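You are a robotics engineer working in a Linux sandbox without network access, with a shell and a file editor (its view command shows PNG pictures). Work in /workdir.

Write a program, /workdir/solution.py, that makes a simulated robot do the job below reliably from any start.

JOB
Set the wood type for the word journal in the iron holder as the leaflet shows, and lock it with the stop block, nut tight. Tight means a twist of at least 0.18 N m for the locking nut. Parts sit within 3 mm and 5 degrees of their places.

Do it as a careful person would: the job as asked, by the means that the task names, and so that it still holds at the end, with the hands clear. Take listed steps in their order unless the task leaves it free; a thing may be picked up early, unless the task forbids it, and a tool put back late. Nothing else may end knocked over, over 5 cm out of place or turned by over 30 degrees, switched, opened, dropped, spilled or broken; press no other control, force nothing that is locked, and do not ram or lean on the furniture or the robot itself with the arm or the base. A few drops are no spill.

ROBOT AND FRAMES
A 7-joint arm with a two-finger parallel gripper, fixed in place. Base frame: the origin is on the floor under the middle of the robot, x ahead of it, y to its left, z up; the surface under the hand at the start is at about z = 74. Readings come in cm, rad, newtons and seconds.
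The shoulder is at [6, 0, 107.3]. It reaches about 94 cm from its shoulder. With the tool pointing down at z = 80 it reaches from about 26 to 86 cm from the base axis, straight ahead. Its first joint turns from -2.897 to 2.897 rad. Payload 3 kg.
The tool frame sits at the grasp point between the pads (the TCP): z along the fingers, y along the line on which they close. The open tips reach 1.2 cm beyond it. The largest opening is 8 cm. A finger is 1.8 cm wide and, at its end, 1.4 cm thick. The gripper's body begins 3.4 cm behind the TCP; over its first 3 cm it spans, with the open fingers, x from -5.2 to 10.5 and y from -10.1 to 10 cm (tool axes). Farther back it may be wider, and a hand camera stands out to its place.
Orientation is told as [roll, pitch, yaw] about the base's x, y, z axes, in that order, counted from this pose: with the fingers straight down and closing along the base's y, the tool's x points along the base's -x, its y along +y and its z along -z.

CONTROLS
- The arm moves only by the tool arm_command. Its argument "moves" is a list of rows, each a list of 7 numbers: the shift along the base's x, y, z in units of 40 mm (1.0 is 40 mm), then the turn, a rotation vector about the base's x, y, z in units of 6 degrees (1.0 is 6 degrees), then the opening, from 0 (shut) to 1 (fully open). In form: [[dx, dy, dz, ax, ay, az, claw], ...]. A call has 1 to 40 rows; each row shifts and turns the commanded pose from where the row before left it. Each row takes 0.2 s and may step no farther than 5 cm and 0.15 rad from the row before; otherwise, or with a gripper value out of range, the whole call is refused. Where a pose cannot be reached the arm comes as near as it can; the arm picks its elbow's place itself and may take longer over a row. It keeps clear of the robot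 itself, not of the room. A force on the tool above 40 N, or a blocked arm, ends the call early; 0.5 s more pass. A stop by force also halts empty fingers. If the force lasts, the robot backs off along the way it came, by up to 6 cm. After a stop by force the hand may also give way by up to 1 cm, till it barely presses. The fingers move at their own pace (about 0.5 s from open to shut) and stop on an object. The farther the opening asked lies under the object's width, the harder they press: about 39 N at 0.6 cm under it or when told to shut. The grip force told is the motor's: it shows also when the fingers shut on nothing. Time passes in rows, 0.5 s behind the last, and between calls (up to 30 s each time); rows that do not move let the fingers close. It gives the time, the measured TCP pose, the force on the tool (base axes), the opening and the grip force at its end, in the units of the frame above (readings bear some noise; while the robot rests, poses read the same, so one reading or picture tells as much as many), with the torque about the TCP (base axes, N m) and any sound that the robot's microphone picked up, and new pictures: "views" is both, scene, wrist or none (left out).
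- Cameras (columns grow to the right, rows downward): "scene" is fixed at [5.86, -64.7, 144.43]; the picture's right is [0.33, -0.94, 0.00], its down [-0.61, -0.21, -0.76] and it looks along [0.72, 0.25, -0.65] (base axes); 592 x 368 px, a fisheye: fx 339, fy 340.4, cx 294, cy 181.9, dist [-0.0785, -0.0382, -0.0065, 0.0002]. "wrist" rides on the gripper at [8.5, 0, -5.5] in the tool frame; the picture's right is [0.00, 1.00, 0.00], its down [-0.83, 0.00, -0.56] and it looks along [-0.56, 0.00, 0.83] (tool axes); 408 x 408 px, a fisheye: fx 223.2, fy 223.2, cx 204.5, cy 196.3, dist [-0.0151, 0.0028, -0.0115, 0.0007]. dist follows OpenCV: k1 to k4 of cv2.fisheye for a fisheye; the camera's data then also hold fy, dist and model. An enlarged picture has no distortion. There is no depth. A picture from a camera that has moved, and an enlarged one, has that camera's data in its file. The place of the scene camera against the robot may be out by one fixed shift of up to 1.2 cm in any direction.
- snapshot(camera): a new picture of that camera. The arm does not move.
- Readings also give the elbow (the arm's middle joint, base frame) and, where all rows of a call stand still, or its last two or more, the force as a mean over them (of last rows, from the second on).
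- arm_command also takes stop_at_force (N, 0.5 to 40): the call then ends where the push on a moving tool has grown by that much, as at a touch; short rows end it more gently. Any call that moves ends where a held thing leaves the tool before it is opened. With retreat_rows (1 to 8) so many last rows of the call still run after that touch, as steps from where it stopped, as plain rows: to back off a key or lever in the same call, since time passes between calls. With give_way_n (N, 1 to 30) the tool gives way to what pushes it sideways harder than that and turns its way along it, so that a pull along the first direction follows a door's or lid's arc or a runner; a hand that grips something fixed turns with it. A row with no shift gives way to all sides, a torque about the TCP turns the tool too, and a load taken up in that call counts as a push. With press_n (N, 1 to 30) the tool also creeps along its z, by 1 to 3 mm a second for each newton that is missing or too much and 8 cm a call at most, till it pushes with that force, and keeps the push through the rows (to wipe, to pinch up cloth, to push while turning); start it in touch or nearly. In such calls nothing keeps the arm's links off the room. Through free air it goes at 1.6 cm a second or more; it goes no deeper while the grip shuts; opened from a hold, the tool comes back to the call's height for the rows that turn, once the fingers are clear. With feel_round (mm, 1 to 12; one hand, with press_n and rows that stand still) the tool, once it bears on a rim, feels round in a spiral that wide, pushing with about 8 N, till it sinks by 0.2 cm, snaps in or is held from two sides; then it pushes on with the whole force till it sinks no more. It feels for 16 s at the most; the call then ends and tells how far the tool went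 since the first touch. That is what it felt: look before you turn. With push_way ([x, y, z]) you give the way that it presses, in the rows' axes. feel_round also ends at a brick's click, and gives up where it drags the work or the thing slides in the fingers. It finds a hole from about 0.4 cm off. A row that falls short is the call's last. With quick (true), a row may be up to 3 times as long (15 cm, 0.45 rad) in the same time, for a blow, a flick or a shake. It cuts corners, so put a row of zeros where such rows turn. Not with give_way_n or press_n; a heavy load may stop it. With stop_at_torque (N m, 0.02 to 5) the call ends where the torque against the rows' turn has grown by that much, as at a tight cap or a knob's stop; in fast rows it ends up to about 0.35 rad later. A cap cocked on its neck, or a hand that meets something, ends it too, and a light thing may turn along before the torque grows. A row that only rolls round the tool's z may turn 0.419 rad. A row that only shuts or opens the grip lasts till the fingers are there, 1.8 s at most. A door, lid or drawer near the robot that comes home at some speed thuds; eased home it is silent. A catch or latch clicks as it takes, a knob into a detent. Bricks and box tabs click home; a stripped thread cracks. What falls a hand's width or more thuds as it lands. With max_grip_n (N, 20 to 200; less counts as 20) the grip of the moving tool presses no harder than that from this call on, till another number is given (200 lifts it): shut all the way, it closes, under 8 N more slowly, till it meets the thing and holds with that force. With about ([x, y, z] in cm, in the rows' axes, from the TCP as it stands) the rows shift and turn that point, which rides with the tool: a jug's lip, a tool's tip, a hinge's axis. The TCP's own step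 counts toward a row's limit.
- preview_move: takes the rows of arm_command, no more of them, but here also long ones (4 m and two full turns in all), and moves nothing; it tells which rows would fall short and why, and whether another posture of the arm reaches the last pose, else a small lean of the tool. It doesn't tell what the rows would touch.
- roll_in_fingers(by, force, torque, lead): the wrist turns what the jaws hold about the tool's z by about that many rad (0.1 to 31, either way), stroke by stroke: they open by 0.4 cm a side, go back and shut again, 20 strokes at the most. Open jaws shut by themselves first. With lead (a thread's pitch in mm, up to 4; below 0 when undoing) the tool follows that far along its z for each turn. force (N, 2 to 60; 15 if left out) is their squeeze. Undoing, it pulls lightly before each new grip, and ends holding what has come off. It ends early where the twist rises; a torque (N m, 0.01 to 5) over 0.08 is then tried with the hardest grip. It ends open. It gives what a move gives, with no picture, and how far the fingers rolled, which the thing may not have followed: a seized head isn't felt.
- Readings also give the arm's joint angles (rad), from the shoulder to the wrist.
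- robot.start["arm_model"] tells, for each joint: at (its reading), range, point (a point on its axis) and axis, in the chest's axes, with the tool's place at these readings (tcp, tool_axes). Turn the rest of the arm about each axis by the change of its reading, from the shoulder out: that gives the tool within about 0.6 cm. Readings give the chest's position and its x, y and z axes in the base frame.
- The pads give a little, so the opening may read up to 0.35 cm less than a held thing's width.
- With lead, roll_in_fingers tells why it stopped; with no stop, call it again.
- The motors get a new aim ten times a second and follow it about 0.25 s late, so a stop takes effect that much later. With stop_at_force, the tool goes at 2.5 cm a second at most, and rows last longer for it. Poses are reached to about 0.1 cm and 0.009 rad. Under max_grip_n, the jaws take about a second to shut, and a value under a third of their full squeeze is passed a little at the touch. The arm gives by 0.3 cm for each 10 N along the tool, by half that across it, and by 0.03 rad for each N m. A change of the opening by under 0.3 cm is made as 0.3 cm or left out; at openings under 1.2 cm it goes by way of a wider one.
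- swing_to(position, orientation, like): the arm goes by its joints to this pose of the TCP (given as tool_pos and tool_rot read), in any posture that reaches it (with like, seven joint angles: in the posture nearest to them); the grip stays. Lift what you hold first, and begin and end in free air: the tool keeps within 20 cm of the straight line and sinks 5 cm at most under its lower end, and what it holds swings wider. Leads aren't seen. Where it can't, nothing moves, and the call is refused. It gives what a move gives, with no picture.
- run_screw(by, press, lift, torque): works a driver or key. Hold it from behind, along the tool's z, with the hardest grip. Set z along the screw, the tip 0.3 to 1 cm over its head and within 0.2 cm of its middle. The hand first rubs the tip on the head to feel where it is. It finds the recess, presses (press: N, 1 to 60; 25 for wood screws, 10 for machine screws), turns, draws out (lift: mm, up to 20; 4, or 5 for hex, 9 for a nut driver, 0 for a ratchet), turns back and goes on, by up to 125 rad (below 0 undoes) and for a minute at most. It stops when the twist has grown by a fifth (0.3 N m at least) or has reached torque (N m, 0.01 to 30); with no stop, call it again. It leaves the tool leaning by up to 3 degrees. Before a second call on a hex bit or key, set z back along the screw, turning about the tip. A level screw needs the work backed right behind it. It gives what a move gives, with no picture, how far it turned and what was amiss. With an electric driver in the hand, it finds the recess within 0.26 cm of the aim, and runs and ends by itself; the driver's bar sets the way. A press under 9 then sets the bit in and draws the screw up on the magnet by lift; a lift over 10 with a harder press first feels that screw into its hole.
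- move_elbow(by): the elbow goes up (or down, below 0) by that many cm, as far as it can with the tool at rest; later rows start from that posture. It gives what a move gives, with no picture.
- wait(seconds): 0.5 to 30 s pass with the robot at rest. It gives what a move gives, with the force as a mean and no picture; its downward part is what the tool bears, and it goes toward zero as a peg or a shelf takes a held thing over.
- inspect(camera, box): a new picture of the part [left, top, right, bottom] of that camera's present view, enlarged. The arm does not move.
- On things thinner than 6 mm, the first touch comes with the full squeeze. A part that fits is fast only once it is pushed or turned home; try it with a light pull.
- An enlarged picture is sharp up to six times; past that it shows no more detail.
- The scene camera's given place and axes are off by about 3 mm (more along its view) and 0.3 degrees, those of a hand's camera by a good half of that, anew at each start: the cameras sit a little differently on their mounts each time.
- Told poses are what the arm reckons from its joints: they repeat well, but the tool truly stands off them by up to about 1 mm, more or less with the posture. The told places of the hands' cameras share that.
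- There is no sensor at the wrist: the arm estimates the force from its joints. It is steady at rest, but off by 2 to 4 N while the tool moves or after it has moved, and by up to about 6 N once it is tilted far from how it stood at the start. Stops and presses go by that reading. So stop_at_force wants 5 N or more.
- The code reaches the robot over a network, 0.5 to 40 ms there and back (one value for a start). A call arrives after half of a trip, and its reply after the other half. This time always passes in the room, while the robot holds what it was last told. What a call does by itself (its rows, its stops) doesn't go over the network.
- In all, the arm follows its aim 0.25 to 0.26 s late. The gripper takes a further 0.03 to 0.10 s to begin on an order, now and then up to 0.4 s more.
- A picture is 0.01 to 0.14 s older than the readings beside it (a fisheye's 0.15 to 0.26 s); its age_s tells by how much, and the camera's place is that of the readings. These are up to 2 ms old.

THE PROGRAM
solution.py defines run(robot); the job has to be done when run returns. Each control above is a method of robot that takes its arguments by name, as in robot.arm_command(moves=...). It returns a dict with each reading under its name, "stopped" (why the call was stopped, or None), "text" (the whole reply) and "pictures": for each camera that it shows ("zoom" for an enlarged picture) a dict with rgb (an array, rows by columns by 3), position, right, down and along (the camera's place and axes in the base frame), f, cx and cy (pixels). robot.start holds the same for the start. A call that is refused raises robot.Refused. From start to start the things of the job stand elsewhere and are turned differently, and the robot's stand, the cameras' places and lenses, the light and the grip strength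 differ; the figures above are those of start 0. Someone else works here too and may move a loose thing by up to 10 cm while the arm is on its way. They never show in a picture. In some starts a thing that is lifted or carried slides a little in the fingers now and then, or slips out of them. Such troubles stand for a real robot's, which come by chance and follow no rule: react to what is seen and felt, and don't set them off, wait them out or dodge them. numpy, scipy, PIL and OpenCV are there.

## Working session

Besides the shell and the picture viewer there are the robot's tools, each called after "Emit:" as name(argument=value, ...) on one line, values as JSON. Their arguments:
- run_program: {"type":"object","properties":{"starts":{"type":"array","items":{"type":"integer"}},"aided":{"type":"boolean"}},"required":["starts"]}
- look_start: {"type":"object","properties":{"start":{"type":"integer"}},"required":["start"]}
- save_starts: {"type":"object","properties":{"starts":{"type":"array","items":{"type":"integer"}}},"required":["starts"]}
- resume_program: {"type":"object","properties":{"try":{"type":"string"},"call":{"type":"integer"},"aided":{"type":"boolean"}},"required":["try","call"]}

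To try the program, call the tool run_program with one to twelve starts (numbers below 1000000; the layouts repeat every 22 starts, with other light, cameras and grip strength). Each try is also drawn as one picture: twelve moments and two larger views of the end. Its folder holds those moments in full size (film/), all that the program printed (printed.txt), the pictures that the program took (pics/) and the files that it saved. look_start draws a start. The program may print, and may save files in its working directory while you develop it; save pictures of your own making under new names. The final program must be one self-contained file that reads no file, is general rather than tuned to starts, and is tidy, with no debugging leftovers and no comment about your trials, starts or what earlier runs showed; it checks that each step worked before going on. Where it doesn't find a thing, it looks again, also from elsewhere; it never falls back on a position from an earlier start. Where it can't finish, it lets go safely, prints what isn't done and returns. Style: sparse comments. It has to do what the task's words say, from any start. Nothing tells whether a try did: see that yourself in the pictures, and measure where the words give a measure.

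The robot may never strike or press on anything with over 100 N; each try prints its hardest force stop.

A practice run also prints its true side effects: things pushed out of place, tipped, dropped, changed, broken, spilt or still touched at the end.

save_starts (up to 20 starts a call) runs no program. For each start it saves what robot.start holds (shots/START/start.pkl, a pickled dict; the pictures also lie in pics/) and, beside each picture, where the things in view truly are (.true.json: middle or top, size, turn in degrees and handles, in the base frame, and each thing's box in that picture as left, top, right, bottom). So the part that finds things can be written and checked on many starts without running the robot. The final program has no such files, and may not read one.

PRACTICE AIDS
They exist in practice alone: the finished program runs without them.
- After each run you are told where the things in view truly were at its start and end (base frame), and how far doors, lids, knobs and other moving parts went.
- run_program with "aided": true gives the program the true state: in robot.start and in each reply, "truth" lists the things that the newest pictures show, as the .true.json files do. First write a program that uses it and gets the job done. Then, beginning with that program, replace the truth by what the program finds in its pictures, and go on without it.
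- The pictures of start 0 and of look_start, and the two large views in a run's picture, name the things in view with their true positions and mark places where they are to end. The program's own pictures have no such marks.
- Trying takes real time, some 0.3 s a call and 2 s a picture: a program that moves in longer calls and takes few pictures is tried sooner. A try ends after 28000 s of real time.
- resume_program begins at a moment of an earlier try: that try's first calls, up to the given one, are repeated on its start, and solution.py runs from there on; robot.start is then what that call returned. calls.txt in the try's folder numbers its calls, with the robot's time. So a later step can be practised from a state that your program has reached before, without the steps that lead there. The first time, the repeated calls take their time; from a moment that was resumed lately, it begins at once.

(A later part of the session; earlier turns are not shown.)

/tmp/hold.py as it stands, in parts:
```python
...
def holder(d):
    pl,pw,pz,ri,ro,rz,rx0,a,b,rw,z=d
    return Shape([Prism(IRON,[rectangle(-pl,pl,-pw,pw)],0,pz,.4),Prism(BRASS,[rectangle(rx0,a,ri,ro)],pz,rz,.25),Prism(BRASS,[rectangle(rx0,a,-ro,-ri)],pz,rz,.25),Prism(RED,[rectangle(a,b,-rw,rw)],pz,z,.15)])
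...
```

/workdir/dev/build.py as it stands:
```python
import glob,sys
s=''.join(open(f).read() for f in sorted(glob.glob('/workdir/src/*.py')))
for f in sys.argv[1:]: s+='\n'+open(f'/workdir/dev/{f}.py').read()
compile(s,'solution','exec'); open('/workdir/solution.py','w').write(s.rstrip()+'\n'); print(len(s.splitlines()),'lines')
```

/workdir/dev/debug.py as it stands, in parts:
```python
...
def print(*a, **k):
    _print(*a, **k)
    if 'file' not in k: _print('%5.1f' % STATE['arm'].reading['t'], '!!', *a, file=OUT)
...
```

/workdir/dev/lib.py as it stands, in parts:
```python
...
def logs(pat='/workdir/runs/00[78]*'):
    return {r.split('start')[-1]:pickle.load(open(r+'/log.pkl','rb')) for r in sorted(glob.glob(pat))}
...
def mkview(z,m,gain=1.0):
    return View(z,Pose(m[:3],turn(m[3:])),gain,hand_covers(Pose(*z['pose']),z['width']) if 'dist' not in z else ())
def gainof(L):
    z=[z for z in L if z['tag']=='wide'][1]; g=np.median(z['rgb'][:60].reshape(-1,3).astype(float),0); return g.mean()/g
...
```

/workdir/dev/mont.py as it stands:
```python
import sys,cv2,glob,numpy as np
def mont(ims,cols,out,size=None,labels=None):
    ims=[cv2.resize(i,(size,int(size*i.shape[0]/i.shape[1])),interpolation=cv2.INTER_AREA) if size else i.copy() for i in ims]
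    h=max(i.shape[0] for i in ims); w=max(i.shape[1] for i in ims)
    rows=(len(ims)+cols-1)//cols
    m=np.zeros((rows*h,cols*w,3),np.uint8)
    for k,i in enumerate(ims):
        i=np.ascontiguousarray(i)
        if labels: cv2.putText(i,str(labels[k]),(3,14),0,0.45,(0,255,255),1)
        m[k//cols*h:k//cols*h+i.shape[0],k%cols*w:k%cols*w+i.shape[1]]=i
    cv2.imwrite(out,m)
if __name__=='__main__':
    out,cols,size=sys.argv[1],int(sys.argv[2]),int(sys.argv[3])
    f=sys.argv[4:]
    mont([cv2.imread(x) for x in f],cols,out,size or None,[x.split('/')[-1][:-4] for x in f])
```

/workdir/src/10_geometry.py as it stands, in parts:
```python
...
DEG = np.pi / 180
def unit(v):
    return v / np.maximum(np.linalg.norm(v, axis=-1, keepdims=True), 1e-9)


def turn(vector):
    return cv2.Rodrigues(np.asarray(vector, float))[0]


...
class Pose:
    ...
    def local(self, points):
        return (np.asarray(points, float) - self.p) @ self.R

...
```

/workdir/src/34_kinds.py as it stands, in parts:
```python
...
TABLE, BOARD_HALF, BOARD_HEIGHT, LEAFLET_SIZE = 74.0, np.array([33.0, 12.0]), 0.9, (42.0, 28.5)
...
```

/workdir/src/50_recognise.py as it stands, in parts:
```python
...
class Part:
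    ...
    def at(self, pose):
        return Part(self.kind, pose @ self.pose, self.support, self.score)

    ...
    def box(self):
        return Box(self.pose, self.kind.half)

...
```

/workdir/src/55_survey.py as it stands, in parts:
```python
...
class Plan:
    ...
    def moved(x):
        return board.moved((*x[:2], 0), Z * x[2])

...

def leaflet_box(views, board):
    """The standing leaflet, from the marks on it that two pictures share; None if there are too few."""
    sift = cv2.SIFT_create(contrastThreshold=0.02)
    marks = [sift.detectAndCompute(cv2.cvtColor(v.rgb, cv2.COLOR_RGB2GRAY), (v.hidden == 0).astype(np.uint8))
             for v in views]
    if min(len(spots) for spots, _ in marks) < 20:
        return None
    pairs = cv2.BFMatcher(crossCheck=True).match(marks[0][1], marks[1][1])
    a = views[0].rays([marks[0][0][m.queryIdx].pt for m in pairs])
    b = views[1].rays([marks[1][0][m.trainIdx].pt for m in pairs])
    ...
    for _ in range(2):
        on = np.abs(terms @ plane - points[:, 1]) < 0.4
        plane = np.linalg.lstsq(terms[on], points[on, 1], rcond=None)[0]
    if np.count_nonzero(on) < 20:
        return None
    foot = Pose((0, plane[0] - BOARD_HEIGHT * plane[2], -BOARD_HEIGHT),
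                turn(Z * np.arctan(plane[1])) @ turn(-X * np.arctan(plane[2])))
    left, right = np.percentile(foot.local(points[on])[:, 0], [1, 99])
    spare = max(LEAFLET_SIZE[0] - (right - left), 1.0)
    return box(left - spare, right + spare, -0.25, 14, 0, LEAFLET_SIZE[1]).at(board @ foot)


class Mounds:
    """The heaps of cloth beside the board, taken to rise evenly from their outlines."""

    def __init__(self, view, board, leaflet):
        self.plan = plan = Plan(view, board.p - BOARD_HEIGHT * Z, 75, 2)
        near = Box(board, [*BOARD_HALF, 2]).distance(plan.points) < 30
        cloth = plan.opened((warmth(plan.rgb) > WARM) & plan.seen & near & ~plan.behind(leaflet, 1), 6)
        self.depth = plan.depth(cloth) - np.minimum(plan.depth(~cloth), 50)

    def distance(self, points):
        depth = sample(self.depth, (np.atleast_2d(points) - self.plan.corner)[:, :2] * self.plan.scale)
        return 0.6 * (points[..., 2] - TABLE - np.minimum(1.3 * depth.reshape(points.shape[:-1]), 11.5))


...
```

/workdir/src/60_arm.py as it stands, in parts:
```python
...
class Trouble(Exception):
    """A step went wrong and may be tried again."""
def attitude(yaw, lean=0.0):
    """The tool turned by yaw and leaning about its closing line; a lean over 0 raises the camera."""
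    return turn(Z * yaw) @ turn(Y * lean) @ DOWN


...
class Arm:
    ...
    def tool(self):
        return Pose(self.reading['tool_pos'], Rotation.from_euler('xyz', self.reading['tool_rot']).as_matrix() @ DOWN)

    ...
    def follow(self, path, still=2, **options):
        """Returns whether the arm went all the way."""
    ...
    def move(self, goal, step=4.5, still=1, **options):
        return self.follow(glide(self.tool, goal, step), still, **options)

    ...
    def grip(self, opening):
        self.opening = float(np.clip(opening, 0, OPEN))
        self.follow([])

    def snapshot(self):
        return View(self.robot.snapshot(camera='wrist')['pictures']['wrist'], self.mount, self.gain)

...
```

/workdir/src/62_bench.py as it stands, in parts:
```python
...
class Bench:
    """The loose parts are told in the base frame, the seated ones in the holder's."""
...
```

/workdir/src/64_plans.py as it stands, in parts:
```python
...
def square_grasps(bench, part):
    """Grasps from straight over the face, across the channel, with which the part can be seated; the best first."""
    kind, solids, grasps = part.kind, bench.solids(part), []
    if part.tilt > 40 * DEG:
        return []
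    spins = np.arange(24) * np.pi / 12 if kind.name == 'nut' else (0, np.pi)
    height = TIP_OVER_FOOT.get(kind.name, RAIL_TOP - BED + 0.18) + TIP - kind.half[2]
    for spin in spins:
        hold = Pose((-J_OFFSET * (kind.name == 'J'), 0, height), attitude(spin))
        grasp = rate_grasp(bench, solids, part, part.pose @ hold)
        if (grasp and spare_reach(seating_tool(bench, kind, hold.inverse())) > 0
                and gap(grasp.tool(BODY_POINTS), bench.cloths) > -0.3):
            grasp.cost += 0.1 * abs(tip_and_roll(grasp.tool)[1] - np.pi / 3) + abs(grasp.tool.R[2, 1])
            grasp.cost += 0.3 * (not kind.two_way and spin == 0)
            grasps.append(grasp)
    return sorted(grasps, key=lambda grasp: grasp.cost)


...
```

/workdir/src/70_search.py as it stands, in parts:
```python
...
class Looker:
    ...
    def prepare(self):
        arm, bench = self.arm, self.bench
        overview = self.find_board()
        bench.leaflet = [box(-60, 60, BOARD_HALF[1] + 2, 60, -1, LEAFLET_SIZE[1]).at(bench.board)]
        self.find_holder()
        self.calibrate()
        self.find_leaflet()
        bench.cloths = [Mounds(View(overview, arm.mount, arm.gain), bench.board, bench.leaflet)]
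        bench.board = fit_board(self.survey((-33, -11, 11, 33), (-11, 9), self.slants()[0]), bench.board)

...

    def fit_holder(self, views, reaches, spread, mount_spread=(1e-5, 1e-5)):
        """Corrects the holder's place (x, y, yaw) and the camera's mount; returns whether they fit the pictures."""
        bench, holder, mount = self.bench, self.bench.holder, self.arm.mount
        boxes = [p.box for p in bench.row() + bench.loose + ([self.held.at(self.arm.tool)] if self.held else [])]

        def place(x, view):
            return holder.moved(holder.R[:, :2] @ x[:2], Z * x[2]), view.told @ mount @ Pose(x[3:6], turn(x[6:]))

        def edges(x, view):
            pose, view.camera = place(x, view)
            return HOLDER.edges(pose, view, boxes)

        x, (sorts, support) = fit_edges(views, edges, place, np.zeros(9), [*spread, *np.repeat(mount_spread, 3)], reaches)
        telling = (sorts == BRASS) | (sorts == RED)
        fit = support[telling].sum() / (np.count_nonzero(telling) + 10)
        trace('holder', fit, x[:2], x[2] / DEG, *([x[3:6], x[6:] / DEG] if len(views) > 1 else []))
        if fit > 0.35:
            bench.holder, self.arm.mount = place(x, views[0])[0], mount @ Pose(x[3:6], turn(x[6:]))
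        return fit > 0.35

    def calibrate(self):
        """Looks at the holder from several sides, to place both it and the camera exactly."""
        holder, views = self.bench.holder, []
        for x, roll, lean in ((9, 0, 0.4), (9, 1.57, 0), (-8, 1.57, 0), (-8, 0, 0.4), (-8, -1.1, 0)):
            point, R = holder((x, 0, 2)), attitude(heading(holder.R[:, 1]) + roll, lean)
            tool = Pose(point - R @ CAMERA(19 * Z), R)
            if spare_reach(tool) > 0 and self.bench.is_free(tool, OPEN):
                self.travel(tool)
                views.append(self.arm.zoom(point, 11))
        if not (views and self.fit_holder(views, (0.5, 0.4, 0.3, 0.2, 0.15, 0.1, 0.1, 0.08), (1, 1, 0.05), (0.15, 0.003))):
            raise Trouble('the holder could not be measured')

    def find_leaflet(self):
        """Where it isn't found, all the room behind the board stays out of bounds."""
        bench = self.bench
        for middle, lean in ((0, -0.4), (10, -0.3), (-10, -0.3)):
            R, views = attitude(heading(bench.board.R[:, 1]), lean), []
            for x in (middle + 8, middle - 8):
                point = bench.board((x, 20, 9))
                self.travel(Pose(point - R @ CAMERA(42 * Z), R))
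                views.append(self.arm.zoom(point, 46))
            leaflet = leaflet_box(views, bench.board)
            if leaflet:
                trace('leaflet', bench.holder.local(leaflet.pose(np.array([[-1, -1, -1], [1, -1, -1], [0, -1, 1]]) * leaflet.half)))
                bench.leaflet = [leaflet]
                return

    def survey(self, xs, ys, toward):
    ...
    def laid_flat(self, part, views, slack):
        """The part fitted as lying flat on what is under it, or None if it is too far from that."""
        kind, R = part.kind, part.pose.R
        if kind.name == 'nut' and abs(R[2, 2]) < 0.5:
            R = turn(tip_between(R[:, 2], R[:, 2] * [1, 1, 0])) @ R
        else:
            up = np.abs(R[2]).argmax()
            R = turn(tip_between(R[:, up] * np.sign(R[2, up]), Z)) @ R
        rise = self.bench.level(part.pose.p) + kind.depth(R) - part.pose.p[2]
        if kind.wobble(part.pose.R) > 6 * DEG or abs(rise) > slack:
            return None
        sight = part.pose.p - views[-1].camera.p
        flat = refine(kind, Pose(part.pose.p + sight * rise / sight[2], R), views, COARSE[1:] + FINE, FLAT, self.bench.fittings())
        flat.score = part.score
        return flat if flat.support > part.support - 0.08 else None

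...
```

View /workdir/runs/013_start9/film.png

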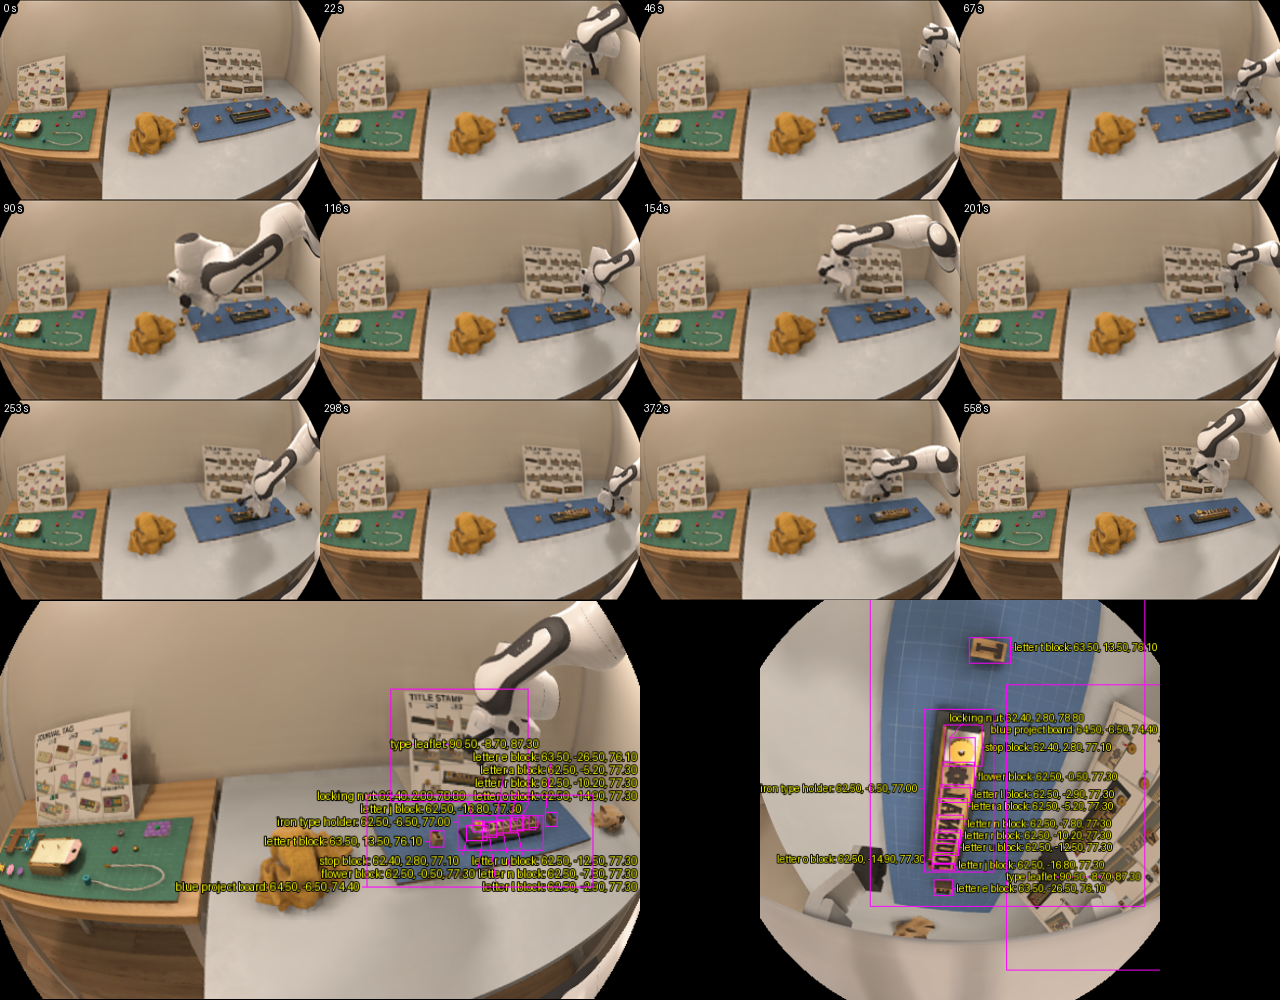

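```bash
cd /workdir && cat > dev/twist.py <<'E'
def run(robot):
    arm = Arm(robot); arm.opening = arm.width
    def show(tag):
        r = arm.reading; print(tag, round(r['tool_rot'][2] / DEG, 1), 'M', r['moment'][2], 'F', r['force'], 'w', r['gripper_width'], r['grip_force'], r.get('sound'), r['stopped'])
    arm.follow([], 4); show('open')
    for a in (3, 3, -3, -3):
        arm.move(arm.tool.moved(spin=Z * a * DEG), still=3); show('free %d' % a)
    arm.grip(0); arm.follow([], 4); show('shut')
    for i in range(40):
        arm.move(arm.tool.moved(spin=-Z * 2.5 * DEG), still=3); show('step %d' % i)
        if 'crack' in arm.reading['text']: print(arm.reading['text']); break
E
python3 dev/build.py twist
```

```text
1679 lines
```

Emit:
resume_program(try="013_start9", call=310)

```text
start 9: the program crashed; ended at 554 s after 0 calls; force stops 0; side effects: none; picture: runs/014_start9/film.png
truly, at the start (base frame, cm): letter j block middle [67.9, -34.6, 76.1], turned -173.0 degrees; letter o block middle [60.2, 25.5, 76.1], turned 47.0 degrees; letter u block middle [62.4, -46.3, 75.2], turned 21.0 degrees; letter r block middle [72.5, 27.1, 75.9], turned 23.0 degrees; letter n block middle [74.6, -28.0, 76.1], turned 151.0 degrees; letter a block middle [65.6, 30.5, 75.2], turned 83.0 degrees; letter l block middle [69.4, 4.5, 76.1], turned 125.0 degrees; flower block middle [58.9, -35.4, 76.1], turned -40.0 degrees; stop block middle [69.9, -8.7, 75.9], turned -48.0 degrees; letter e block middle [63.5, -26.5, 76.1], turned -90.0 degrees
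truly, at the end (base frame, cm): letter j block middle [62.5, -16.8, 77.3], turned -90.0 degrees; letter o block middle [62.5, -14.9, 77.3], turned 90.0 degrees; letter u block middle [62.5, -12.5, 77.3], turned -90.0 degrees; letter r block middle [62.5, -10.2, 77.3], turned -90.0 degrees; letter n block middle [62.5, -7.8, 77.3], turned -90.0 degrees; letter a block middle [62.5, -5.2, 77.3], turned -90.0 degrees; letter l block middle [62.5, -2.9, 77.3], turned -90.0 degrees; flower block middle [62.5, -0.5, 77.3], turned 90.0 degrees; stop block middle [62.4, 2.8, 77.1], turned -89.0 degrees; locking nut middle [62.4, 2.8, 78.8], turned -136.0 degrees; iron type holder middle [62.5, -6.5, 77.0], turned -90.0 degrees; blue project board middle [64.5, -6.5, 74.4], turned -90.0 degrees; letter t block middle [63.5, 13.5, 76.1], turned -90.0 degrees; letter e block middle [63.5, -26.5, 76.1], turned -90.0 degrees; type leaflet middle [90.5, -8.7, 87.3], turned -92.0 degrees; yellow t-shirt middle [59.3, 44.9, 77.2], its own corners (two of the hem, then the upper outer ends) [[51.4, 44.5, 74.1], [58.6, 45.3, 74.1], [64.2, 35.1, 74.1], [53.8, 52.6, 74.1]], the middle of its top edge [67.7, 42.7, 74.5], 20% lying open
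Traceback (most recent call last):
  File "solution.py", line 1670, in run
    arm = Arm(robot); arm.opening = arm.width
  File "solution.py", line 817, in __init__
    self.lens = View(robot.start['pictures']['wrist'])
                     ~~~~~~~~~~~~~~~~~~~~~~~^^^^^^^^^
KeyError: 'wrist'
```

```bash
cd /workdir && sed -i "s/^    arm = Arm(robot); arm.opening/    robot.start = robot.snapshot(camera='wrist'); arm = Arm(robot); arm.opening/" dev/twist.py && python3 dev/build.py twist
```

```text
1679 lines
```

Emit:
resume_program(try="013_start9", call=310)

```text
start 9: the program crashed; ended at 554 s after 1 calls; force stops 0; side effects: none; picture: runs/015_start9/film.png
truly, at the start (base frame, cm): letter j block middle [67.9, -34.6, 76.1], turned -173.0 degrees; letter o block middle [60.2, 25.5, 76.1], turned 47.0 degrees; letter u block middle [62.4, -46.3, 75.2], turned 21.0 degrees; letter r block middle [72.5, 27.1, 75.9], turned 23.0 degrees; letter n block middle [74.6, -28.0, 76.1], turned 151.0 degrees; letter a block middle [65.6, 30.5, 75.2], turned 83.0 degrees; letter l block middle [69.4, 4.5, 76.1], turned 125.0 degrees; flower block middle [58.9, -35.4, 76.1], turned -40.0 degrees; stop block middle [69.9, -8.7, 75.9], turned -48.0 degrees; letter e block middle [63.5, -26.5, 76.1], turned -90.0 degrees
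truly, at the end (base frame, cm): letter j block middle [62.5, -16.8, 77.3], turned -90.0 degrees; letter o block middle [62.5, -14.9, 77.3], turned 90.0 degrees; letter u block middle [62.5, -12.5, 77.3], turned -90.0 degrees; letter r block middle [62.5, -10.2, 77.3], turned -90.0 degrees; letter n block middle [62.5, -7.8, 77.3], turned -90.0 degrees; letter a block middle [62.5, -5.2, 77.3], turned -90.0 degrees; letter l block middle [62.5, -2.9, 77.3], turned -90.0 degrees; flower block middle [62.5, -0.5, 77.3], turned 90.0 degrees; stop block middle [62.4, 2.8, 77.1], turned -89.0 degrees; locking nut middle [62.4, 2.8, 78.8], turned -136.0 degrees; iron type holder middle [62.5, -6.5, 77.0], turned -90.0 degrees; blue project board middle [64.5, -6.5, 74.4], turned -90.0 degrees; letter t block middle [63.5, 13.5, 76.1], turned -90.0 degrees; letter e block middle [63.5, -26.5, 76.1], turned -90.0 degrees; type leaflet middle [90.5, -8.7, 87.3], turned -92.0 degrees; yellow t-shirt middle [59.3, 44.9, 77.2], its own corners (two of the hem, then the upper outer ends) [[51.4, 44.5, 74.1], [58.6, 45.3, 74.1], [64.2, 35.1, 74.1], [53.8, 52.6, 74.1]], the middle of its top edge [67.7, 42.7, 74.5], 20% lying open
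Traceback (most recent call last):
  File "solution.py", line 1670, in run
    robot.start = robot.snapshot(camera='wrist'); arm = Arm(robot); arm.opening = arm.width
                                                                                  ^^^^^^^^^
  File "solution.py", line 827, in width
    return self.reading['gripper_width']
           ~~~~~~~~~~~~^^^^^^^^^^^^^^^^^
KeyError: 'gripper_width'
```

```bash
cd /workdir && sed -i "s/robot.start = robot.snapshot(camera='wrist');/robot.start['pictures'] = robot.snapshot(camera='wrist')['pictures'];/" dev/twist.py && python3 dev/build.py twist
```

```text
1679 lines
```

Emit:
resume_program(try="013_start9", call=310)

```text
start 9: the program ran to its end; ended at 628 s after 49 calls; force stops 0; side effects: ty nut is still touched; picture: runs/016_start9/film.png
truly, at the start (base frame, cm): letter j block middle [67.9, -34.6, 76.1], turned -173.0 degrees; letter o block middle [60.2, 25.5, 76.1], turned 47.0 degrees; letter u block middle [62.4, -46.3, 75.2], turned 21.0 degrees; letter r block middle [72.5, 27.1, 75.9], turned 23.0 degrees; letter n block middle [74.6, -28.0, 76.1], turned 151.0 degrees; letter a block middle [65.6, 30.5, 75.2], turned 83.0 degrees; letter l block middle [69.4, 4.5, 76.1], turned 125.0 degrees; flower block middle [58.9, -35.4, 76.1], turned -40.0 degrees; stop block middle [69.9, -8.7, 75.9], turned -48.0 degrees; letter e block middle [63.5, -26.5, 76.1], turned -90.0 degrees
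truly, at the end (base frame, cm): letter j block middle [62.5, -16.8, 77.3], turned -90.0 degrees; letter o block middle [62.5, -14.9, 77.3], turned 90.0 degrees; letter u block middle [62.5, -12.5, 77.3], turned -90.0 degrees; letter r block middle [62.5, -10.2, 77.3], turned -90.0 degrees; letter n block middle [62.5, -7.8, 77.3], turned -90.0 degrees; letter a block middle [62.5, -5.2, 77.3], turned -90.0 degrees; letter l block middle [62.5, -2.9, 77.3], turned -90.0 degrees; flower block middle [62.5, -0.6, 77.3], turned 90.0 degrees; stop block middle [62.5, 2.8, 77.1], turned -90.0 degrees; locking nut middle [62.5, 2.8, 78.9], turned 156.0 degrees; iron type holder middle [62.5, -6.5, 77.0], turned -90.0 degrees; blue project board middle [64.5, -6.5, 74.4], turned -90.0 degrees; letter t block middle [63.5, 13.5, 76.1], turned -90.0 degrees; letter e block middle [63.5, -26.5, 76.1], turned -90.0 degrees; type leaflet middle [90.5, -8.7, 87.3], turned -92.0 degrees; yellow t-shirt middle [59.3, 44.9, 77.2], its own corners (two of the hem, then the upper outer ends) [[51.4, 44.5, 74.1], [58.6, 45.3, 74.1], [64.2, 35.1, 74.1], [53.8, 52.6, 74.1]], the middle of its top edge [67.7, 42.7, 74.5], 20% lying open
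ne
step 0 -83.2 M 0.35 F [-0.9, 0.8, 2.1] w 2.5 30.5 None None
step 1 -85.8 M 0.26 F [-0.4, 1.3, 0.0] w 2.5 29.7 None None
step 2 -88.2 M 0.22 F [-1.7, 1.4, -0.8] w 2.52 29.9 None None
step 3 -90.9 M 0.24 F [0.1, -0.2, 0.2] w 2.52 30.1 None None
step 4 -93.3 M 0.22 F [-1.1, 2.1, -1.1] w 2.52 30.3 None None
step 5 -95.7 M 0.1 F [0.9, -1.2, 0.3] w 2.52 30.2 None None
step 6 -98.4 M 0.1 F [1.1, 0.5, 0.3] w 2.5 30.1 None None
step 7 -101.0 M 0.07 F [2.0, -1.0, -0.3] w 2.47 30.0 None None
step 8 -103.8 M 0.02 F [-0.7, 0.9, 0.9] w 2.47 29.9 None None
step 9 -106.2 M 0.0 F [0.1, -1.0, 0.9] w 2.42 29.9 None None
step 10 -108.5 M 0.06 F [-1.3, 0.3, 1.2] w 2.4 29.9 None None
step 11 -111.1 M 0.0 F [0.1, -0.2, -0.2] w 2.38 30.2 None None
step 12 -113.3 M 0.21 F [1.2, 0.0, -0.1] w 2.35 30.0 None None
step 13 -115.5 M 0.31 F [-1.5, 0.2, 1.1] w 2.35 30.2 None None
step 14 -118.1 M 0.33 F [-0.5, 0.1, 1.5] w 2.35 29.9 None None
step 15 -120.3 M 0.34 F [0.7, -0.2, 0.1] w 2.35 30.0 None None
step 16 -123.1 M 0.37 F [-0.4, 1.4, 0.2] w 2.4 30.1 None None
step 17 -125.6 M 0.4 F [-0.6, -1.0, -0.5] w 2.4 30.0 None None
step 18 -128.0 M 0.43 F [-0.4, 0.9, 0.0] w 2.45 29.6 None None
step 19 -130.6 M 0.3 F [0.8, -0.4, -0.9] w 2.47 30.4 None None
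step 20 -133.4 M 0.14 F [1.2, 0.2, 2.2] w 2.35 30.4 None None
step 21 -135.8 M 0.12 F [-0.1, -0.2, 2.6] w 2.35 30.2 None None
step 22 -138.4 M 0.09 F [-1.3, -0.5, 3.3] w 2.35 30.2 None None
step 23 -140.8 M 0.17 F [-0.5, -0.6, 4.4] w 2.35 29.6 None None
step 24 -143.3 M 0.16 F [0.2, 0.4, 2.4] w 2.35 29.4 None None
step 25 -145.7 M 0.12 F [-0.1, 0.2, 3.6] w 2.35 30.0 None None
step 26 -148.3 M 0.13 F [-1.2, 0.1, 4.5] w 2.35 29.8 None None
step 27 -150.8 M 0.08 F [0.1, 0.4, 2.7] w 2.35 29.9 None None
step 28 -153.2 M 0.09 F [0.2, -0.4, 3.0] w 2.35 29.9 None None
step 29 -155.8 M 0.07 F [0.5, 0.6, 4.7] w 2.35 30.3 None None
step 30 -158.3 M 0.07 F [0.5, 1.5, 2.7] w 2.35 30.1 None None
step 31 -160.7 M 0.03 F [-0.3, -0.6, 3.5] w 2.35 30.0 None None
step 32 -163.3 M 0.03 F [-0.4, 0.0, 4.6] w 2.35 29.9 None None
step 33 -165.9 M 0.06 F [-0.5, 0.6, 2.8] w 2.35 29.8 None None
step 34 -168.4 M 0.11 F [0.3, -0.5, 4.0] w 2.35 30.2 None None
step 35 -170.8 M 0.14 F [-0.6, 1.2, 2.8] w 2.35 30.1 None None
step 36 -173.5 M 0.21 F [-1.9, -0.3, 1.7] w 2.35 29.9 None None
step 37 -176.1 M 0.23 F [-2.4, -0.2, 2.4] w 2.35 30.1 None None
step 38 -178.4 M 0.24 F [0.0, -0.1, 2.6] w 2.35 29.8 None None
step 39 179.0 M 0.21 F [0.4, 0.5, -0.2] w 2.35 30.1 None None
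```

```bash
cd /workdir && head -12 runs/016_start9/printed.txt; sed -n '/^607.8 rolled/,$p' runs/012_start10/printed.txt | grep -E "moment|rolled|stopped|sound|width|twist|tool_rot"
```

```text
open -81.0 M 0.04 F [0.1, 0.3, -0.7] w 3.7 0.2 None None
free 3 -77.9 M 0.06 F [0.3, -1.0, 1.9] w 3.7 0.1 None None
free 3 -75.1 M 0.06 F [-0.6, 1.0, -1.6] w 3.7 0.0 None None
free -3 -78.1 M 0.08 F [0.6, 0.0, -0.8] w 3.7 0.0 None None
free -3 -81.0 M 0.1 F [0.1, -1.0, 0.9] w 3.7 0.0 None None
shut -81.0 M 0.09 F [1.2, -1.2, 0.9] w 2.47 29.8 None None
step 0 -83.2 M 0.35 F [-0.9, 0.8, 2.1] w 2.5 30.5 None None
step 1 -85.8 M 0.26 F [-0.4, 1.3, 0.0] w 2.5 29.7 None None
step 2 -88.2 M 0.22 F [-1.7, 1.4, -0.8] w 2.52 29.9 None None
step 3 -90.9 M 0.24 F [0.1, -0.2, 0.2] w 2.52 30.1 None None
step 4 -93.3 M 0.22 F [-1.1, 2.1, -1.1] w 2.52 30.3 None None
step 5 -95.7 M 0.1 F [0.9, -1.2, 0.3] w 2.52 30.2 None None
607.8 rolled [0.08, -0.03, 0.63] t: 607.8
tool_rot: [0.059, -0.068, -2.283]
moment: [0.12, -0.11, -0.06]
gripper_width: 3.87
fingers rolled: 19.548
667.8 rolled [0.06, -0.03, 0.5] t: 667.8
tool_rot: [0.038, -0.077, -2.121]
moment: [0.15, 0.02, -0.01]
gripper_width: 3.78
fingers rolled: 15.533
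   stopped: the twist at the wrist rose to the torque asked for [0.1, 0.2, 1.8]
691.6 rolled [0.07, -0.04, 0.45] t: 691.6
tool_rot: [-0.064, -0.045, -0.709]
moment: [0.17, -0.07, 0.07]
gripper_width: 3.74
fingers rolled: 2.583
stopped: the twist at the wrist rose to the torque asked for
   stopped: the twist at the wrist rose to the torque asked for [-0.6, 0.3, 0.7]
715.5 rolled [0.06, -0.04, 0.59] t: 715.5
tool_rot: [0.0, 0.077, 1.515]
moment: [0.06, -0.14, -0.09]
gripper_width: 3.87
fingers rolled: 1.1
stopped: the twist at the wrist rose to the torque asked for
```

```bash
cd /workdir && cat > dev/twist.py <<'E'
def run(robot):
    robot.start['pictures'] = robot.snapshot(camera='wrist')['pictures']; arm = Arm(robot); arm.opening = arm.width
    out = open('trace.txt', 'w', buffering=1)
    def show(tag):
        r = arm.reading; t = robot.snapshot(camera='wrist')['truth']; t = t['things'] if isinstance(t, dict) else t
        n = [x for x in t if 'nut' in x['name']]
        if tag == 'open': print(n, robot.start['text'], file=out)
        print(tag, round(r['tool_rot'][2] / DEG, 1), 'M', r['moment'][2], 'F', r['force'][2], 'w', r['gripper_width'], r['grip_force'], n and (n[0]['yaw'], n[0]['centre'], n[0]['tilt']), [k for k in r if 'soun' in k or 'hear' in k], r['stopped'], file=out)
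    arm.follow([], 4); show('open')
    arm.grip(0); arm.follow([], 4); show('shut')
    for i in range(34):
        arm.move(arm.tool.moved(spin=-Z * 3 * DEG), still=3); show('step %d' % i)
    arm.grip(4); show('opened')
    arm.reading = robot.roll_in_fingers(by=10, force=15, torque=0.3, lead=1.0); print(arm.reading['text'][-200:], file=out); show('rolled')
E
python3 dev/build.py twist
```

```text
1682 lines
```

Emit:
resume_program(try="013_start9", call=310, aided=true)

```text
start 9: the program ran to its end; ended at 644 s after 79 calls; force stops 0; side effects: none; picture: runs/017_start9/film.png
truly, at the start (base frame, cm): letter j block middle [67.9, -34.6, 76.1], turned -173.0 degrees; letter o block middle [60.2, 25.5, 76.1], turned 47.0 degrees; letter u block middle [62.4, -46.3, 75.2], turned 21.0 degrees; letter r block middle [72.5, 27.1, 75.9], turned 23.0 degrees; letter n block middle [74.6, -28.0, 76.1], turned 151.0 degrees; letter a block middle [65.6, 30.5, 75.2], turned 83.0 degrees; letter l block middle [69.4, 4.5, 76.1], turned 125.0 degrees; flower block middle [58.9, -35.4, 76.1], turned -40.0 degrees; stop block middle [69.9, -8.7, 75.9], turned -48.0 degrees; letter e block middle [63.5, -26.5, 76.1], turned -90.0 degrees
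truly, at the end (base frame, cm): letter j block middle [62.5, -16.9, 77.3], turned -90.0 degrees; letter o block middle [62.5, -14.9, 77.3], turned 90.0 degrees; letter u block middle [62.5, -12.5, 77.3], turned -90.0 degrees; letter r block middle [62.5, -10.2, 77.3], turned -90.0 degrees; letter n block middle [62.5, -7.8, 77.3], turned -90.0 degrees; letter a block middle [62.5, -5.2, 77.3], turned -90.0 degrees; letter l block middle [62.5, -2.9, 77.3], turned -90.0 degrees; flower block middle [62.4, -0.6, 77.3], turned 90.0 degrees; stop block middle [62.4, 2.8, 77.1], turned -89.0 degrees; locking nut middle [62.4, 2.8, 78.8], turned -134.0 degrees; iron type holder middle [62.5, -6.5, 77.0], turned -90.0 degrees; blue project board middle [64.5, -6.5, 74.4], turned -90.0 degrees; letter t block middle [63.5, 13.5, 76.1], turned -90.0 degrees; letter e block middle [63.5, -26.5, 76.1], turned -90.0 degrees; type leaflet middle [90.5, -8.7, 87.3], turned -92.0 degrees; yellow t-shirt middle [59.3, 44.9, 77.2], its own corners (two of the hem, then the upper outer ends) [[51.4, 44.5, 74.1], [58.6, 45.3, 74.1], [64.2, 35.1, 74.1], [53.8, 52.6, 74.1]], the middle of its top edge [67.7, 42.7, 74.5], 20% lying open
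```

```bash
cd /workdir && cat runs/017_start9/trace.txt
```

```text
[{'name': 'locking nut', 'centre': [62.4, 2.8, 78.8], 'size': [2.6, 2.6, 1.5], 'yaw': -136.0, 'tilt': 0, 'foot_top_z': [78.1, 79.6]}] t: 554.1
tool_pos: [62.47, 2.82, 79.94]
tool_rot: [0.0, 0.028, -1.414]
force: [0.1, 0.2, -0.7]
mean force: [0.09, 0.15, -0.53]
moment: [-0.01, 0.06, 0.04]
gripper_width: 3.7
grip_force: 0.1
joint angles: [0.311, 0.529, -0.246, 2.138, 0.316, 0.51, 1.232]
elbow: [28.39, 5.11, 130.51]
chest position: [-0.01, -0.01, 107.31]
chest axes: [[1.0, 0.0, 0.0], [0.0, 1.0, 0.0], [0.0, 0.0, 1.0]]
fingers rolled: 18.431
strokes: 8
stopped: the twist at the wrist rose to the torque asked for
open -81.0 M 0.04 F -0.7 w 3.7 0.2 (-136.0, [62.4, 2.8, 78.8], 0) [] None
shut -81.0 M 0.08 F -0.4 w 2.47 30.3 (-136.0, [62.4, 2.8, 78.8], 0) [] None
step 0 -83.7 M 0.25 F 0.6 w 2.5 30.8 (-136.0, [62.4, 2.8, 78.8], 0) [] None
step 1 -86.8 M 0.23 F 1.8 w 2.52 29.8 (-136.0, [62.4, 2.8, 78.8], 0) [] None
step 2 -89.9 M 0.19 F 0.9 w 2.52 30.2 (-136.0, [62.4, 2.8, 78.8], 0) [] None
step 3 -92.8 M 0.16 F 0.2 w 2.52 30.2 (-136.0, [62.4, 2.8, 78.8], 0) [] None
step 4 -95.8 M 0.11 F -0.1 w 2.52 29.8 (-136.0, [62.4, 2.8, 78.8], 0) [] None
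step 5 -98.9 M 0.11 F 0.4 w 2.5 30.6 (-136.0, [62.4, 2.8, 78.8], 0) [] None
step 6 -101.9 M 0.07 F -0.1 w 2.47 29.9 (-136.0, [62.4, 2.8, 78.8], 0) [] None
step 7 -105.0 M 0.09 F -0.6 w 2.45 29.5 (-136.0, [62.4, 2.8, 78.8], 0) [] None
step 8 -108.2 M 0.03 F -0.6 w 2.4 29.0 (-136.0, [62.4, 2.8, 78.8], 0) [] None
step 9 -111.2 M 0.02 F -0.4 w 2.35 29.6 (-136.0, [62.4, 2.8, 78.8], 0) [] None
step 10 -113.6 M 0.28 F 1.2 w 2.35 30.1 (-136.0, [62.4, 2.8, 78.8], 0) [] None
step 11 -116.6 M 0.27 F 0.1 w 2.35 29.9 (-138.0, [62.4, 2.8, 78.8], 0) [] None
step 12 -119.5 M 0.34 F 1.0 w 2.35 29.7 (-140.0, [62.4, 2.8, 78.8], 0) [] None
step 13 -122.5 M 0.34 F -0.3 w 2.35 30.0 (-142.0, [62.5, 2.8, 78.8], 0) [] None
step 14 -125.4 M 0.39 F 0.2 w 2.4 30.0 (-143.0, [62.5, 2.8, 78.8], 0) [] None
step 15 -128.4 M 0.47 F -0.3 w 2.42 30.0 (-143.0, [62.5, 2.8, 78.8], 0) [] None
step 16 -131.7 M 0.38 F -0.3 w 2.47 30.6 (-143.0, [62.5, 2.8, 78.8], 0) [] None
step 17 -134.9 M 0.02 F 2.9 w 2.35 30.4 (-158.0, [62.5, 2.8, 78.9], 0) [] None
step 18 -137.9 M -0.01 F 2.8 w 2.35 30.0 (-161.0, [62.5, 2.8, 78.9], 0) [] None
step 19 -140.8 M -0.01 F 4.4 w 2.35 30.0 (-163.0, [62.5, 2.8, 78.9], 0) [] None
step 20 -144.0 M 0.02 F 2.8 w 2.35 30.1 (-167.0, [62.5, 2.8, 78.9], 0) [] None
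step 21 -146.8 M 0.05 F 3.3 w 2.35 30.0 (-169.0, [62.5, 2.8, 78.9], 0) [] None
step 22 -149.8 M 0.03 F 2.1 w 2.35 29.9 (-173.0, [62.5, 2.8, 78.9], 0) [] None
step 23 -153.0 M 0.06 F 0.2 w 2.35 29.6 (-176.0, [62.5, 2.8, 78.9], 0) [] None
step 24 -155.9 M 0.03 F 0.4 w 2.35 30.4 (-179.0, [62.5, 2.8, 78.9], 0) [] None
step 25 -159.1 M 0.02 F 0.2 w 2.35 30.2 (178.0, [62.5, 2.8, 78.9], 0) [] None
step 26 -161.9 M 0.01 F 1.5 w 2.35 29.9 (175.0, [62.5, 2.8, 78.9], 0) [] None
step 27 -165.0 M 0.02 F 0.2 w 2.35 29.9 (172.0, [62.5, 2.8, 78.9], 0) [] None
step 28 -167.9 M -0.02 F -0.2 w 2.35 30.3 (169.0, [62.5, 2.8, 78.9], 0) [] None
step 29 -171.0 M -0.01 F 0.9 w 2.35 30.0 (166.0, [62.5, 2.8, 78.9], 0) [] None
step 30 -173.8 M -0.04 F 1.0 w 2.35 29.5 (164.0, [62.5, 2.8, 78.9], 0) [] None
step 31 -177.0 M 0.02 F 0.5 w 2.35 31.0 (160.0, [62.5, 2.8, 78.9], 0) [] None
step 32 -179.8 M -0.04 F 1.7 w 2.35 29.9 (157.0, [62.5, 2.8, 78.9], 0) [] None
step 33 177.0 M 0.01 F -0.7 w 2.35 30.2 (154.0, [62.5, 2.8, 78.9], 0) [] None
opened 177.0 M 0.01 F -0.6 w 3.96 0.1 (154.0, [62.5, 2.8, 78.9], 0) [] None
61]
chest position: [-0.01, -0.01, 107.31]
chest axes: [[1.0, 0.0, 0.0], [0.0, 1.0, 0.0], [0.0, 0.0, 1.0]]
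fingers rolled: 4.712
strokes: 4
stopped: the twist at the wrist rose to the torque asked for
rolled -66.3 M -0.01 F -0.3 w 3.74 0.0 (-134.0, [62.4, 2.8, 78.8], 0) [] the twist at the wrist rose to the torque asked for
```

```bash
cd /workdir && cat > dev/twist.py <<'E'
def run(robot):
    robot.start['pictures'] = robot.snapshot(camera='wrist')['pictures']; arm = Arm(robot); arm.opening = arm.width
    out = open('trace.txt', 'w', buffering=1); home = arm.tool
    def show(tag):
        r = arm.reading; t = robot.snapshot(camera='wrist')['truth']; t = t['things'] if isinstance(t, dict) else t
        n = [x for x in t if 'nut' in x['name']]
        print(tag, r['t'], round(r['tool_rot'][2] / DEG, 1), 'z', r['tool_pos'][2], 'M', r['moment'][2], n and (n[0]['yaw'], n[0]['centre'][2]), r.get('fingers rolled'), r.get('strokes'), r['stopped'], r['text'].split('strokes')[-1][:0], [k for k in r if 'soun' in k], file=out)
    for i, T in enumerate((0.07, 0.12, 0.18, 0.24, 0.3, 0.3, 0.3, 0.3, 0.24, 0.34, 0.34, 0.34, 0.38, 0.42, 0.5)):
        arm.move(Pose(home.p, attitude(-0.5 + 0.13 * i))); 
        arm.grip(0); arm.move(arm.tool.moved(spin=Z * 0.9)); arm.grip(3.8); show('  undone')
        arm.reading = robot.roll_in_fingers(by=6, force=15, torque=T, lead=1.0); show('T %.2f' % T)
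E
python3 dev/build.py twist
```

```text
1679 lines
```

Emit:
resume_program(try="013_start9", call=310, aided=true)

```text
start 9: the program ran to its end; ended at 944 s after 106 calls; force stops 0; side effects: none; picture: runs/018_start9/film.png
truly, at the start (base frame, cm): letter j block middle [67.9, -34.6, 76.1], turned -173.0 degrees; letter o block middle [60.2, 25.5, 76.1], turned 47.0 degrees; letter u block middle [62.4, -46.3, 75.2], turned 21.0 degrees; letter r block middle [72.5, 27.1, 75.9], turned 23.0 degrees; letter n block middle [74.6, -28.0, 76.1], turned 151.0 degrees; letter a block middle [65.6, 30.5, 75.2], turned 83.0 degrees; letter l block middle [69.4, 4.5, 76.1], turned 125.0 degrees; flower block middle [58.9, -35.4, 76.1], turned -40.0 degrees; stop block middle [69.9, -8.7, 75.9], turned -48.0 degrees; letter e block middle [63.5, -26.5, 76.1], turned -90.0 degrees
truly, at the end (base frame, cm): letter j block middle [62.5, -16.7, 77.3], turned -90.0 degrees; letter o block middle [62.5, -14.8, 77.3], turned 90.0 degrees; letter u block middle [62.5, -12.4, 77.3], turned -90.0 degrees; letter r block middle [62.5, -10.0, 77.3], turned -90.0 degrees; letter n block middle [62.5, -7.6, 77.3], turned -90.0 degrees; letter a block middle [62.5, -5.0, 77.3], turned -90.0 degrees; letter l block middle [62.5, -2.8, 77.3], turned -90.0 degrees; flower block middle [62.5, -0.4, 77.3], turned 90.0 degrees; stop block middle [62.4, 2.9, 77.1], turned -90.0 degrees; locking nut middle [62.4, 2.9, 78.8], turned -142.0 degrees; iron type holder middle [62.4, -6.4, 77.0], turned -90.0 degrees; blue project board middle [64.5, -6.5, 74.4], turned -90.0 degrees; letter t block middle [63.5, 13.5, 76.1], turned -90.0 degrees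; type leaflet middle [90.5, -8.7, 87.3], turned -92.0 degrees; letter e block middle [63.5, -26.5, 76.1], turned -90.0 degrees; yellow t-shirt middle [59.3, 44.9, 77.2], its own corners (two of the hem, then the upper outer ends) [[51.4, 44.5, 74.1], [58.6, 45.3, 74.1], [64.2, 35.1, 74.1], [53.8, 52.6, 74.1]], the middle of its top edge [67.7, 42.7, 74.5], 20% lying open
```

```bash
cd /workdir && cat runs/018_start9/trace.txt
```

```text
  undone 561.5 23.1 z 79.97 M 0.06 (-90.0, 78.8) None None None  []
T 0.07 573.7 2.9 z 79.97 M 0.04 (-111.0, 78.8) 0.209 2 the twist at the wrist rose to the torque asked for  []
  undone 580.1 30.2 z 79.91 M -0.04 (-59.0, 78.9) None None None  []
T 0.12 595.1 -50.1 z 79.91 M 0.06 (-118.0, 78.8) 1.239 3 the twist at the wrist rose to the torque asked for  []
  undone 601.9 38.0 z 79.94 M 0.05 (-73.0, 78.9) None None None  []
T 0.18 615.8 30.5 z 79.94 M 0.11 (-127.0, 78.8) 0.96 2 the twist at the wrist rose to the torque asked for  []
  undone 622.6 45.1 z 80.0 M 0.08 (-68.0, 78.9) None None None  []
T 0.24 650.4 -25.2 z 80.0 M 0.01 (-136.0, 78.8) 5.358 4 the twist at the wrist rose to the torque asked for  []
  undone 656.9 52.6 z 79.99 M 0.09 (-105.0, 78.8) None None None  []
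T 0.30 669.2 23.1 z 79.99 M 0.06 (-134.0, 78.8) 0.384 2 the twist at the wrist rose to the torque asked for  []
  undone 675.4 60.1 z 79.95 M 0.06 (-97.0, 78.8) None None None  []
T 0.30 689.1 62.1 z 79.97 M 0.0 (-134.0, 78.8) 0.908 2 the twist at the wrist rose to the torque asked for  []
  undone 696.7 67.8 z 79.95 M 0.07 (-90.0, 78.8) None None None  []
T 0.30 710.9 64.2 z 79.96 M 0.08 (-132.0, 78.8) 0.925 2 the twist at the wrist rose to the torque asked for  []
  undone 717.9 74.8 z 79.95 M 0.08 (-82.0, 78.9) None None None  []
T 0.30 732.2 63.7 z 79.99 M 0.1 (-132.0, 78.8) 1.082 2 the twist at the wrist rose to the torque asked for  []
  undone 739.0 82.5 z 79.97 M 0.12 (-75.0, 78.9) None None None  []
T 0.24 753.1 72.7 z 79.99 M 0.06 (-129.0, 78.8) 0.977 2 the twist at the wrist rose to the torque asked for  []
  undone 759.9 89.9 z 79.93 M 0.14 (-77.0, 78.9) None None None  []
T 0.34 779.6 -73.8 z 80.02 M 0.03 (-136.0, 78.8) 6.004 3 None  []
  undone 789.0 97.4 z 79.97 M 0.01 (-106.0, 78.8) None None None  []
T 0.34 813.2 -66.1 z 80.05 M 0.12 (-135.0, 78.8) 6.004 3 None  []
  undone 823.0 104.5 z 79.88 M 0.11 (-98.0, 78.8) None None None  []
T 0.34 845.8 -59.1 z 79.88 M 0.12 (-135.0, 78.8) 6.004 3 None  []
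  undone 855.2 112.2 z 79.9 M -0.03 (-90.0, 78.8) None None None  []
T 0.38 875.3 -51.6 z 80.01 M 0.11 (-135.0, 78.8) 6.004 3 None  []
  undone 884.8 119.7 z 80.02 M 0.05 (-83.0, 78.9) None None None  []
T 0.42 905.5 -43.9 z 80.16 M 0.04 (-135.0, 78.8) 6.004 3 None  []
  undone 914.9 127.2 z 79.96 M 0.06 (-82.0, 78.9) None None None  []
T 0.50 943.9 -30.2 z 80.01 M 0.15 (-142.0, 78.8) 5.76 4 the twist at the wrist rose to the torque asked for  []
```

```bash
cd /workdir && python3 - <<'E'
def sub(f,a,b):
    s=open(f).read(); assert a in s,(f,a); open(f,'w').write(s.replace(a,b))
f='src/70_search.py'
sub(f,'''        self.calibrate()
        self.find_leaflet()
''','''        views = self.find_leaflet()
        self.calibrate()
        for view in views:
            view.camera = view.told @ arm.mount
        bench.leaflet = leaflet_boxes(views, bench.board) or bench.leaflet
''')
sub(f,'''            leaflet = leaflet_box(views, bench.board)
            if leaflet:
                trace('leaflet', bench.holder.local(leaflet.pose(np.array([[-1, -1, -1], [1, -1, -1], [0, -1, 1]]) * leaflet.half)))
                bench.leaflet = [leaflet]
                return
''','''            found = leaflet_boxes(views, bench.board)
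            if found:
                trace('leaflet', bench.holder.local(found[0].pose(np.array([[-1, -1, -1], [1, -1, -1], [0, -1, 1]]) * found[0].half)))
                bench.leaflet = found
                break
        return views
''')
sub(f,'''        """Where it isn't found, all the room behind the board stays out of bounds."""''','''        """Returns its pictures. Where it isn't found, all the room behind the board stays out of bounds."""''')
sub(f,'''        if not (views and self.fit_holder(views, (0.5, 0.4, 0.3, 0.2, 0.15, 0.1, 0.1, 0.08), (1, 1, 0.05), (0.15, 0.003))):
            raise Trouble('the holder could not be measured')
''','''        for widest in (1.2, 1.8, 0.6):
            if self.fit_holder(views, np.geomspace(widest, 0.08, 12), (1, 1, 0.05), (0.25, 0.004), least=0.42):
                return
        raise Trouble('the holder could not be measured')
''')
sub(f,"mount_spread=(1e-5, 1e-5)):","mount_spread=(1e-5, 1e-5), least=0.3):")
sub(f,"        if fit > 0.35:","        if fit > least:")
sub(f,"return fit > 0.35","return fit > least")
f='src/55_survey.py'
s=open(f).read()
a=s.index('def leaflet_box'); b=s.index('class Mounds')
t=s[a:b].replace('def leaflet_box(','def leaflet_boxes(').replace('return None','return []').replace('; None if there','; none if there')
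t=t.replace("    spare = max(LEAFLET_SIZE[0] - (right - left), 1.0)\n","    unmarked = LEAFLET_SIZE[0] - (right - left)\n    spare = max(unmarked / 2 + 1.2, unmarked - 4, 1.0)\n")
t=t.replace("return box(left - spare, right + spare, -0.25, 14, 0, LEAFLET_SIZE[1]).at(board @ foot)","return [box(left - spare, right + spare, -0.25, 14, 0, LEAFLET_SIZE[1]).at(board @ foot)]")
open(f,'w').write(s[:a]+t+s[b:])
E
cat > /tmp/o.py <<'E'
exec(open('/workdir/dev/lib.py').read())
M=pickle.load(open('/tmp/mounts.pkl','rb'))
rng=np.random.default_rng(0)
class A: pass
R=[]
def trace(*a): R.append(a)
for s,L in logs().items():
    t=L[-1]['truth']['iron type holder']; H=Pose(t['centre'],turn(Z*t['yaw']*DEG)); H.p[2]=74.9
    Z_=[z for z in L if z['tag'].startswith('holder')]; g=gainof(L); res=[]
    for k in range(4):
        w=Looker.__new__(Looker); w.bench=Bench(); w.held=None; w.arm=A()
        m=M[s][1]; w.arm.mount=Pose(m[:3]+unit(rng.normal(size=3))*0.6,turn(m[3:]+rng.normal(size=3)*.003)); w.bench.holder=H.moved(unit(rng.normal(size=3)*[1,1,0])*0.6,Z*rng.normal()*.01)
        V=[mkview(z,m,g) for z in Z_]
        w.fit_holder(V,np.geomspace(1.2,.08,12),(1,1,.05),(.25,.004),least=0)
        res.append([R[-1][1],*(w.bench.holder.p-H.p)[:2],*w.arm.mount.p])
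    res=np.array(res); print(s,len(Z_),res.mean(0).round(2),res.std(0).round(2),m[:3].round(2))
E
python3 /tmp/o.py
```

```text
13 5 [ 0.56  0.03 -0.07  0.1  -0.06 -0.13] [0.02 0.   0.   0.05 0.03 0.02] [ 0.1  -0.03 -0.02]
16 5 [ 0.63  0.08 -0.03 -0.03 -0.13  0.11] [0.01 0.   0.   0.04 0.04 0.01] [-0.   -0.06  0.  ]
23 5 [ 0.68 -0.07  0.12 -0.01 -0.04  0.01] [0.   0.   0.   0.03 0.05 0.  ] [0.01 0.04 0.  ]
25 5 [ 0.68  0.01 -0.08  0.07  0.1  -0.11] [0.   0.   0.   0.03 0.03 0.01] [ 0.09  0.11 -0.  ]
26 5 [ 0.72  0.06 -0.05 -0.16  0.12  0.23] [0.   0.   0.   0.02 0.02 0.01] [-0.11  0.13  0.02]
27 5 [ 0.64 -0.12 -0.   -0.07  0.08  0.12] [0.01 0.   0.01 0.04 0.03 0.01] [-0.05  0.05 -0.  ]
28 5 [ 0.63  0.02  0.08 -0.21  0.15 -0.4 ] [0.   0.   0.   0.05 0.01 0.02] [-0.18  0.17 -0.04]
33 5 [ 0.73 -0.1  -0.02  0.09 -0.09  0.14] [0.01 0.   0.   0.06 0.06 0.01] [ 0.06 -0.02  0.01]
37 5 [0.73 0.04 0.   0.13 0.04 0.51] [0.01 0.   0.   0.03 0.02 0.01] [0.12 0.08 0.05]
42 5 [ 0.68  0.1  -0.01  0.   -0.13 -0.07] [0.01 0.   0.   0.02 0.03 0.  ] [ 0.02 -0.08 -0.01]
43 5 [ 0.64  0.02  0.11 -0.06 -0.14 -0.02] [0.01 0.   0.   0.06 0.06 0.01] [-0.04 -0.11 -0.  ]
```

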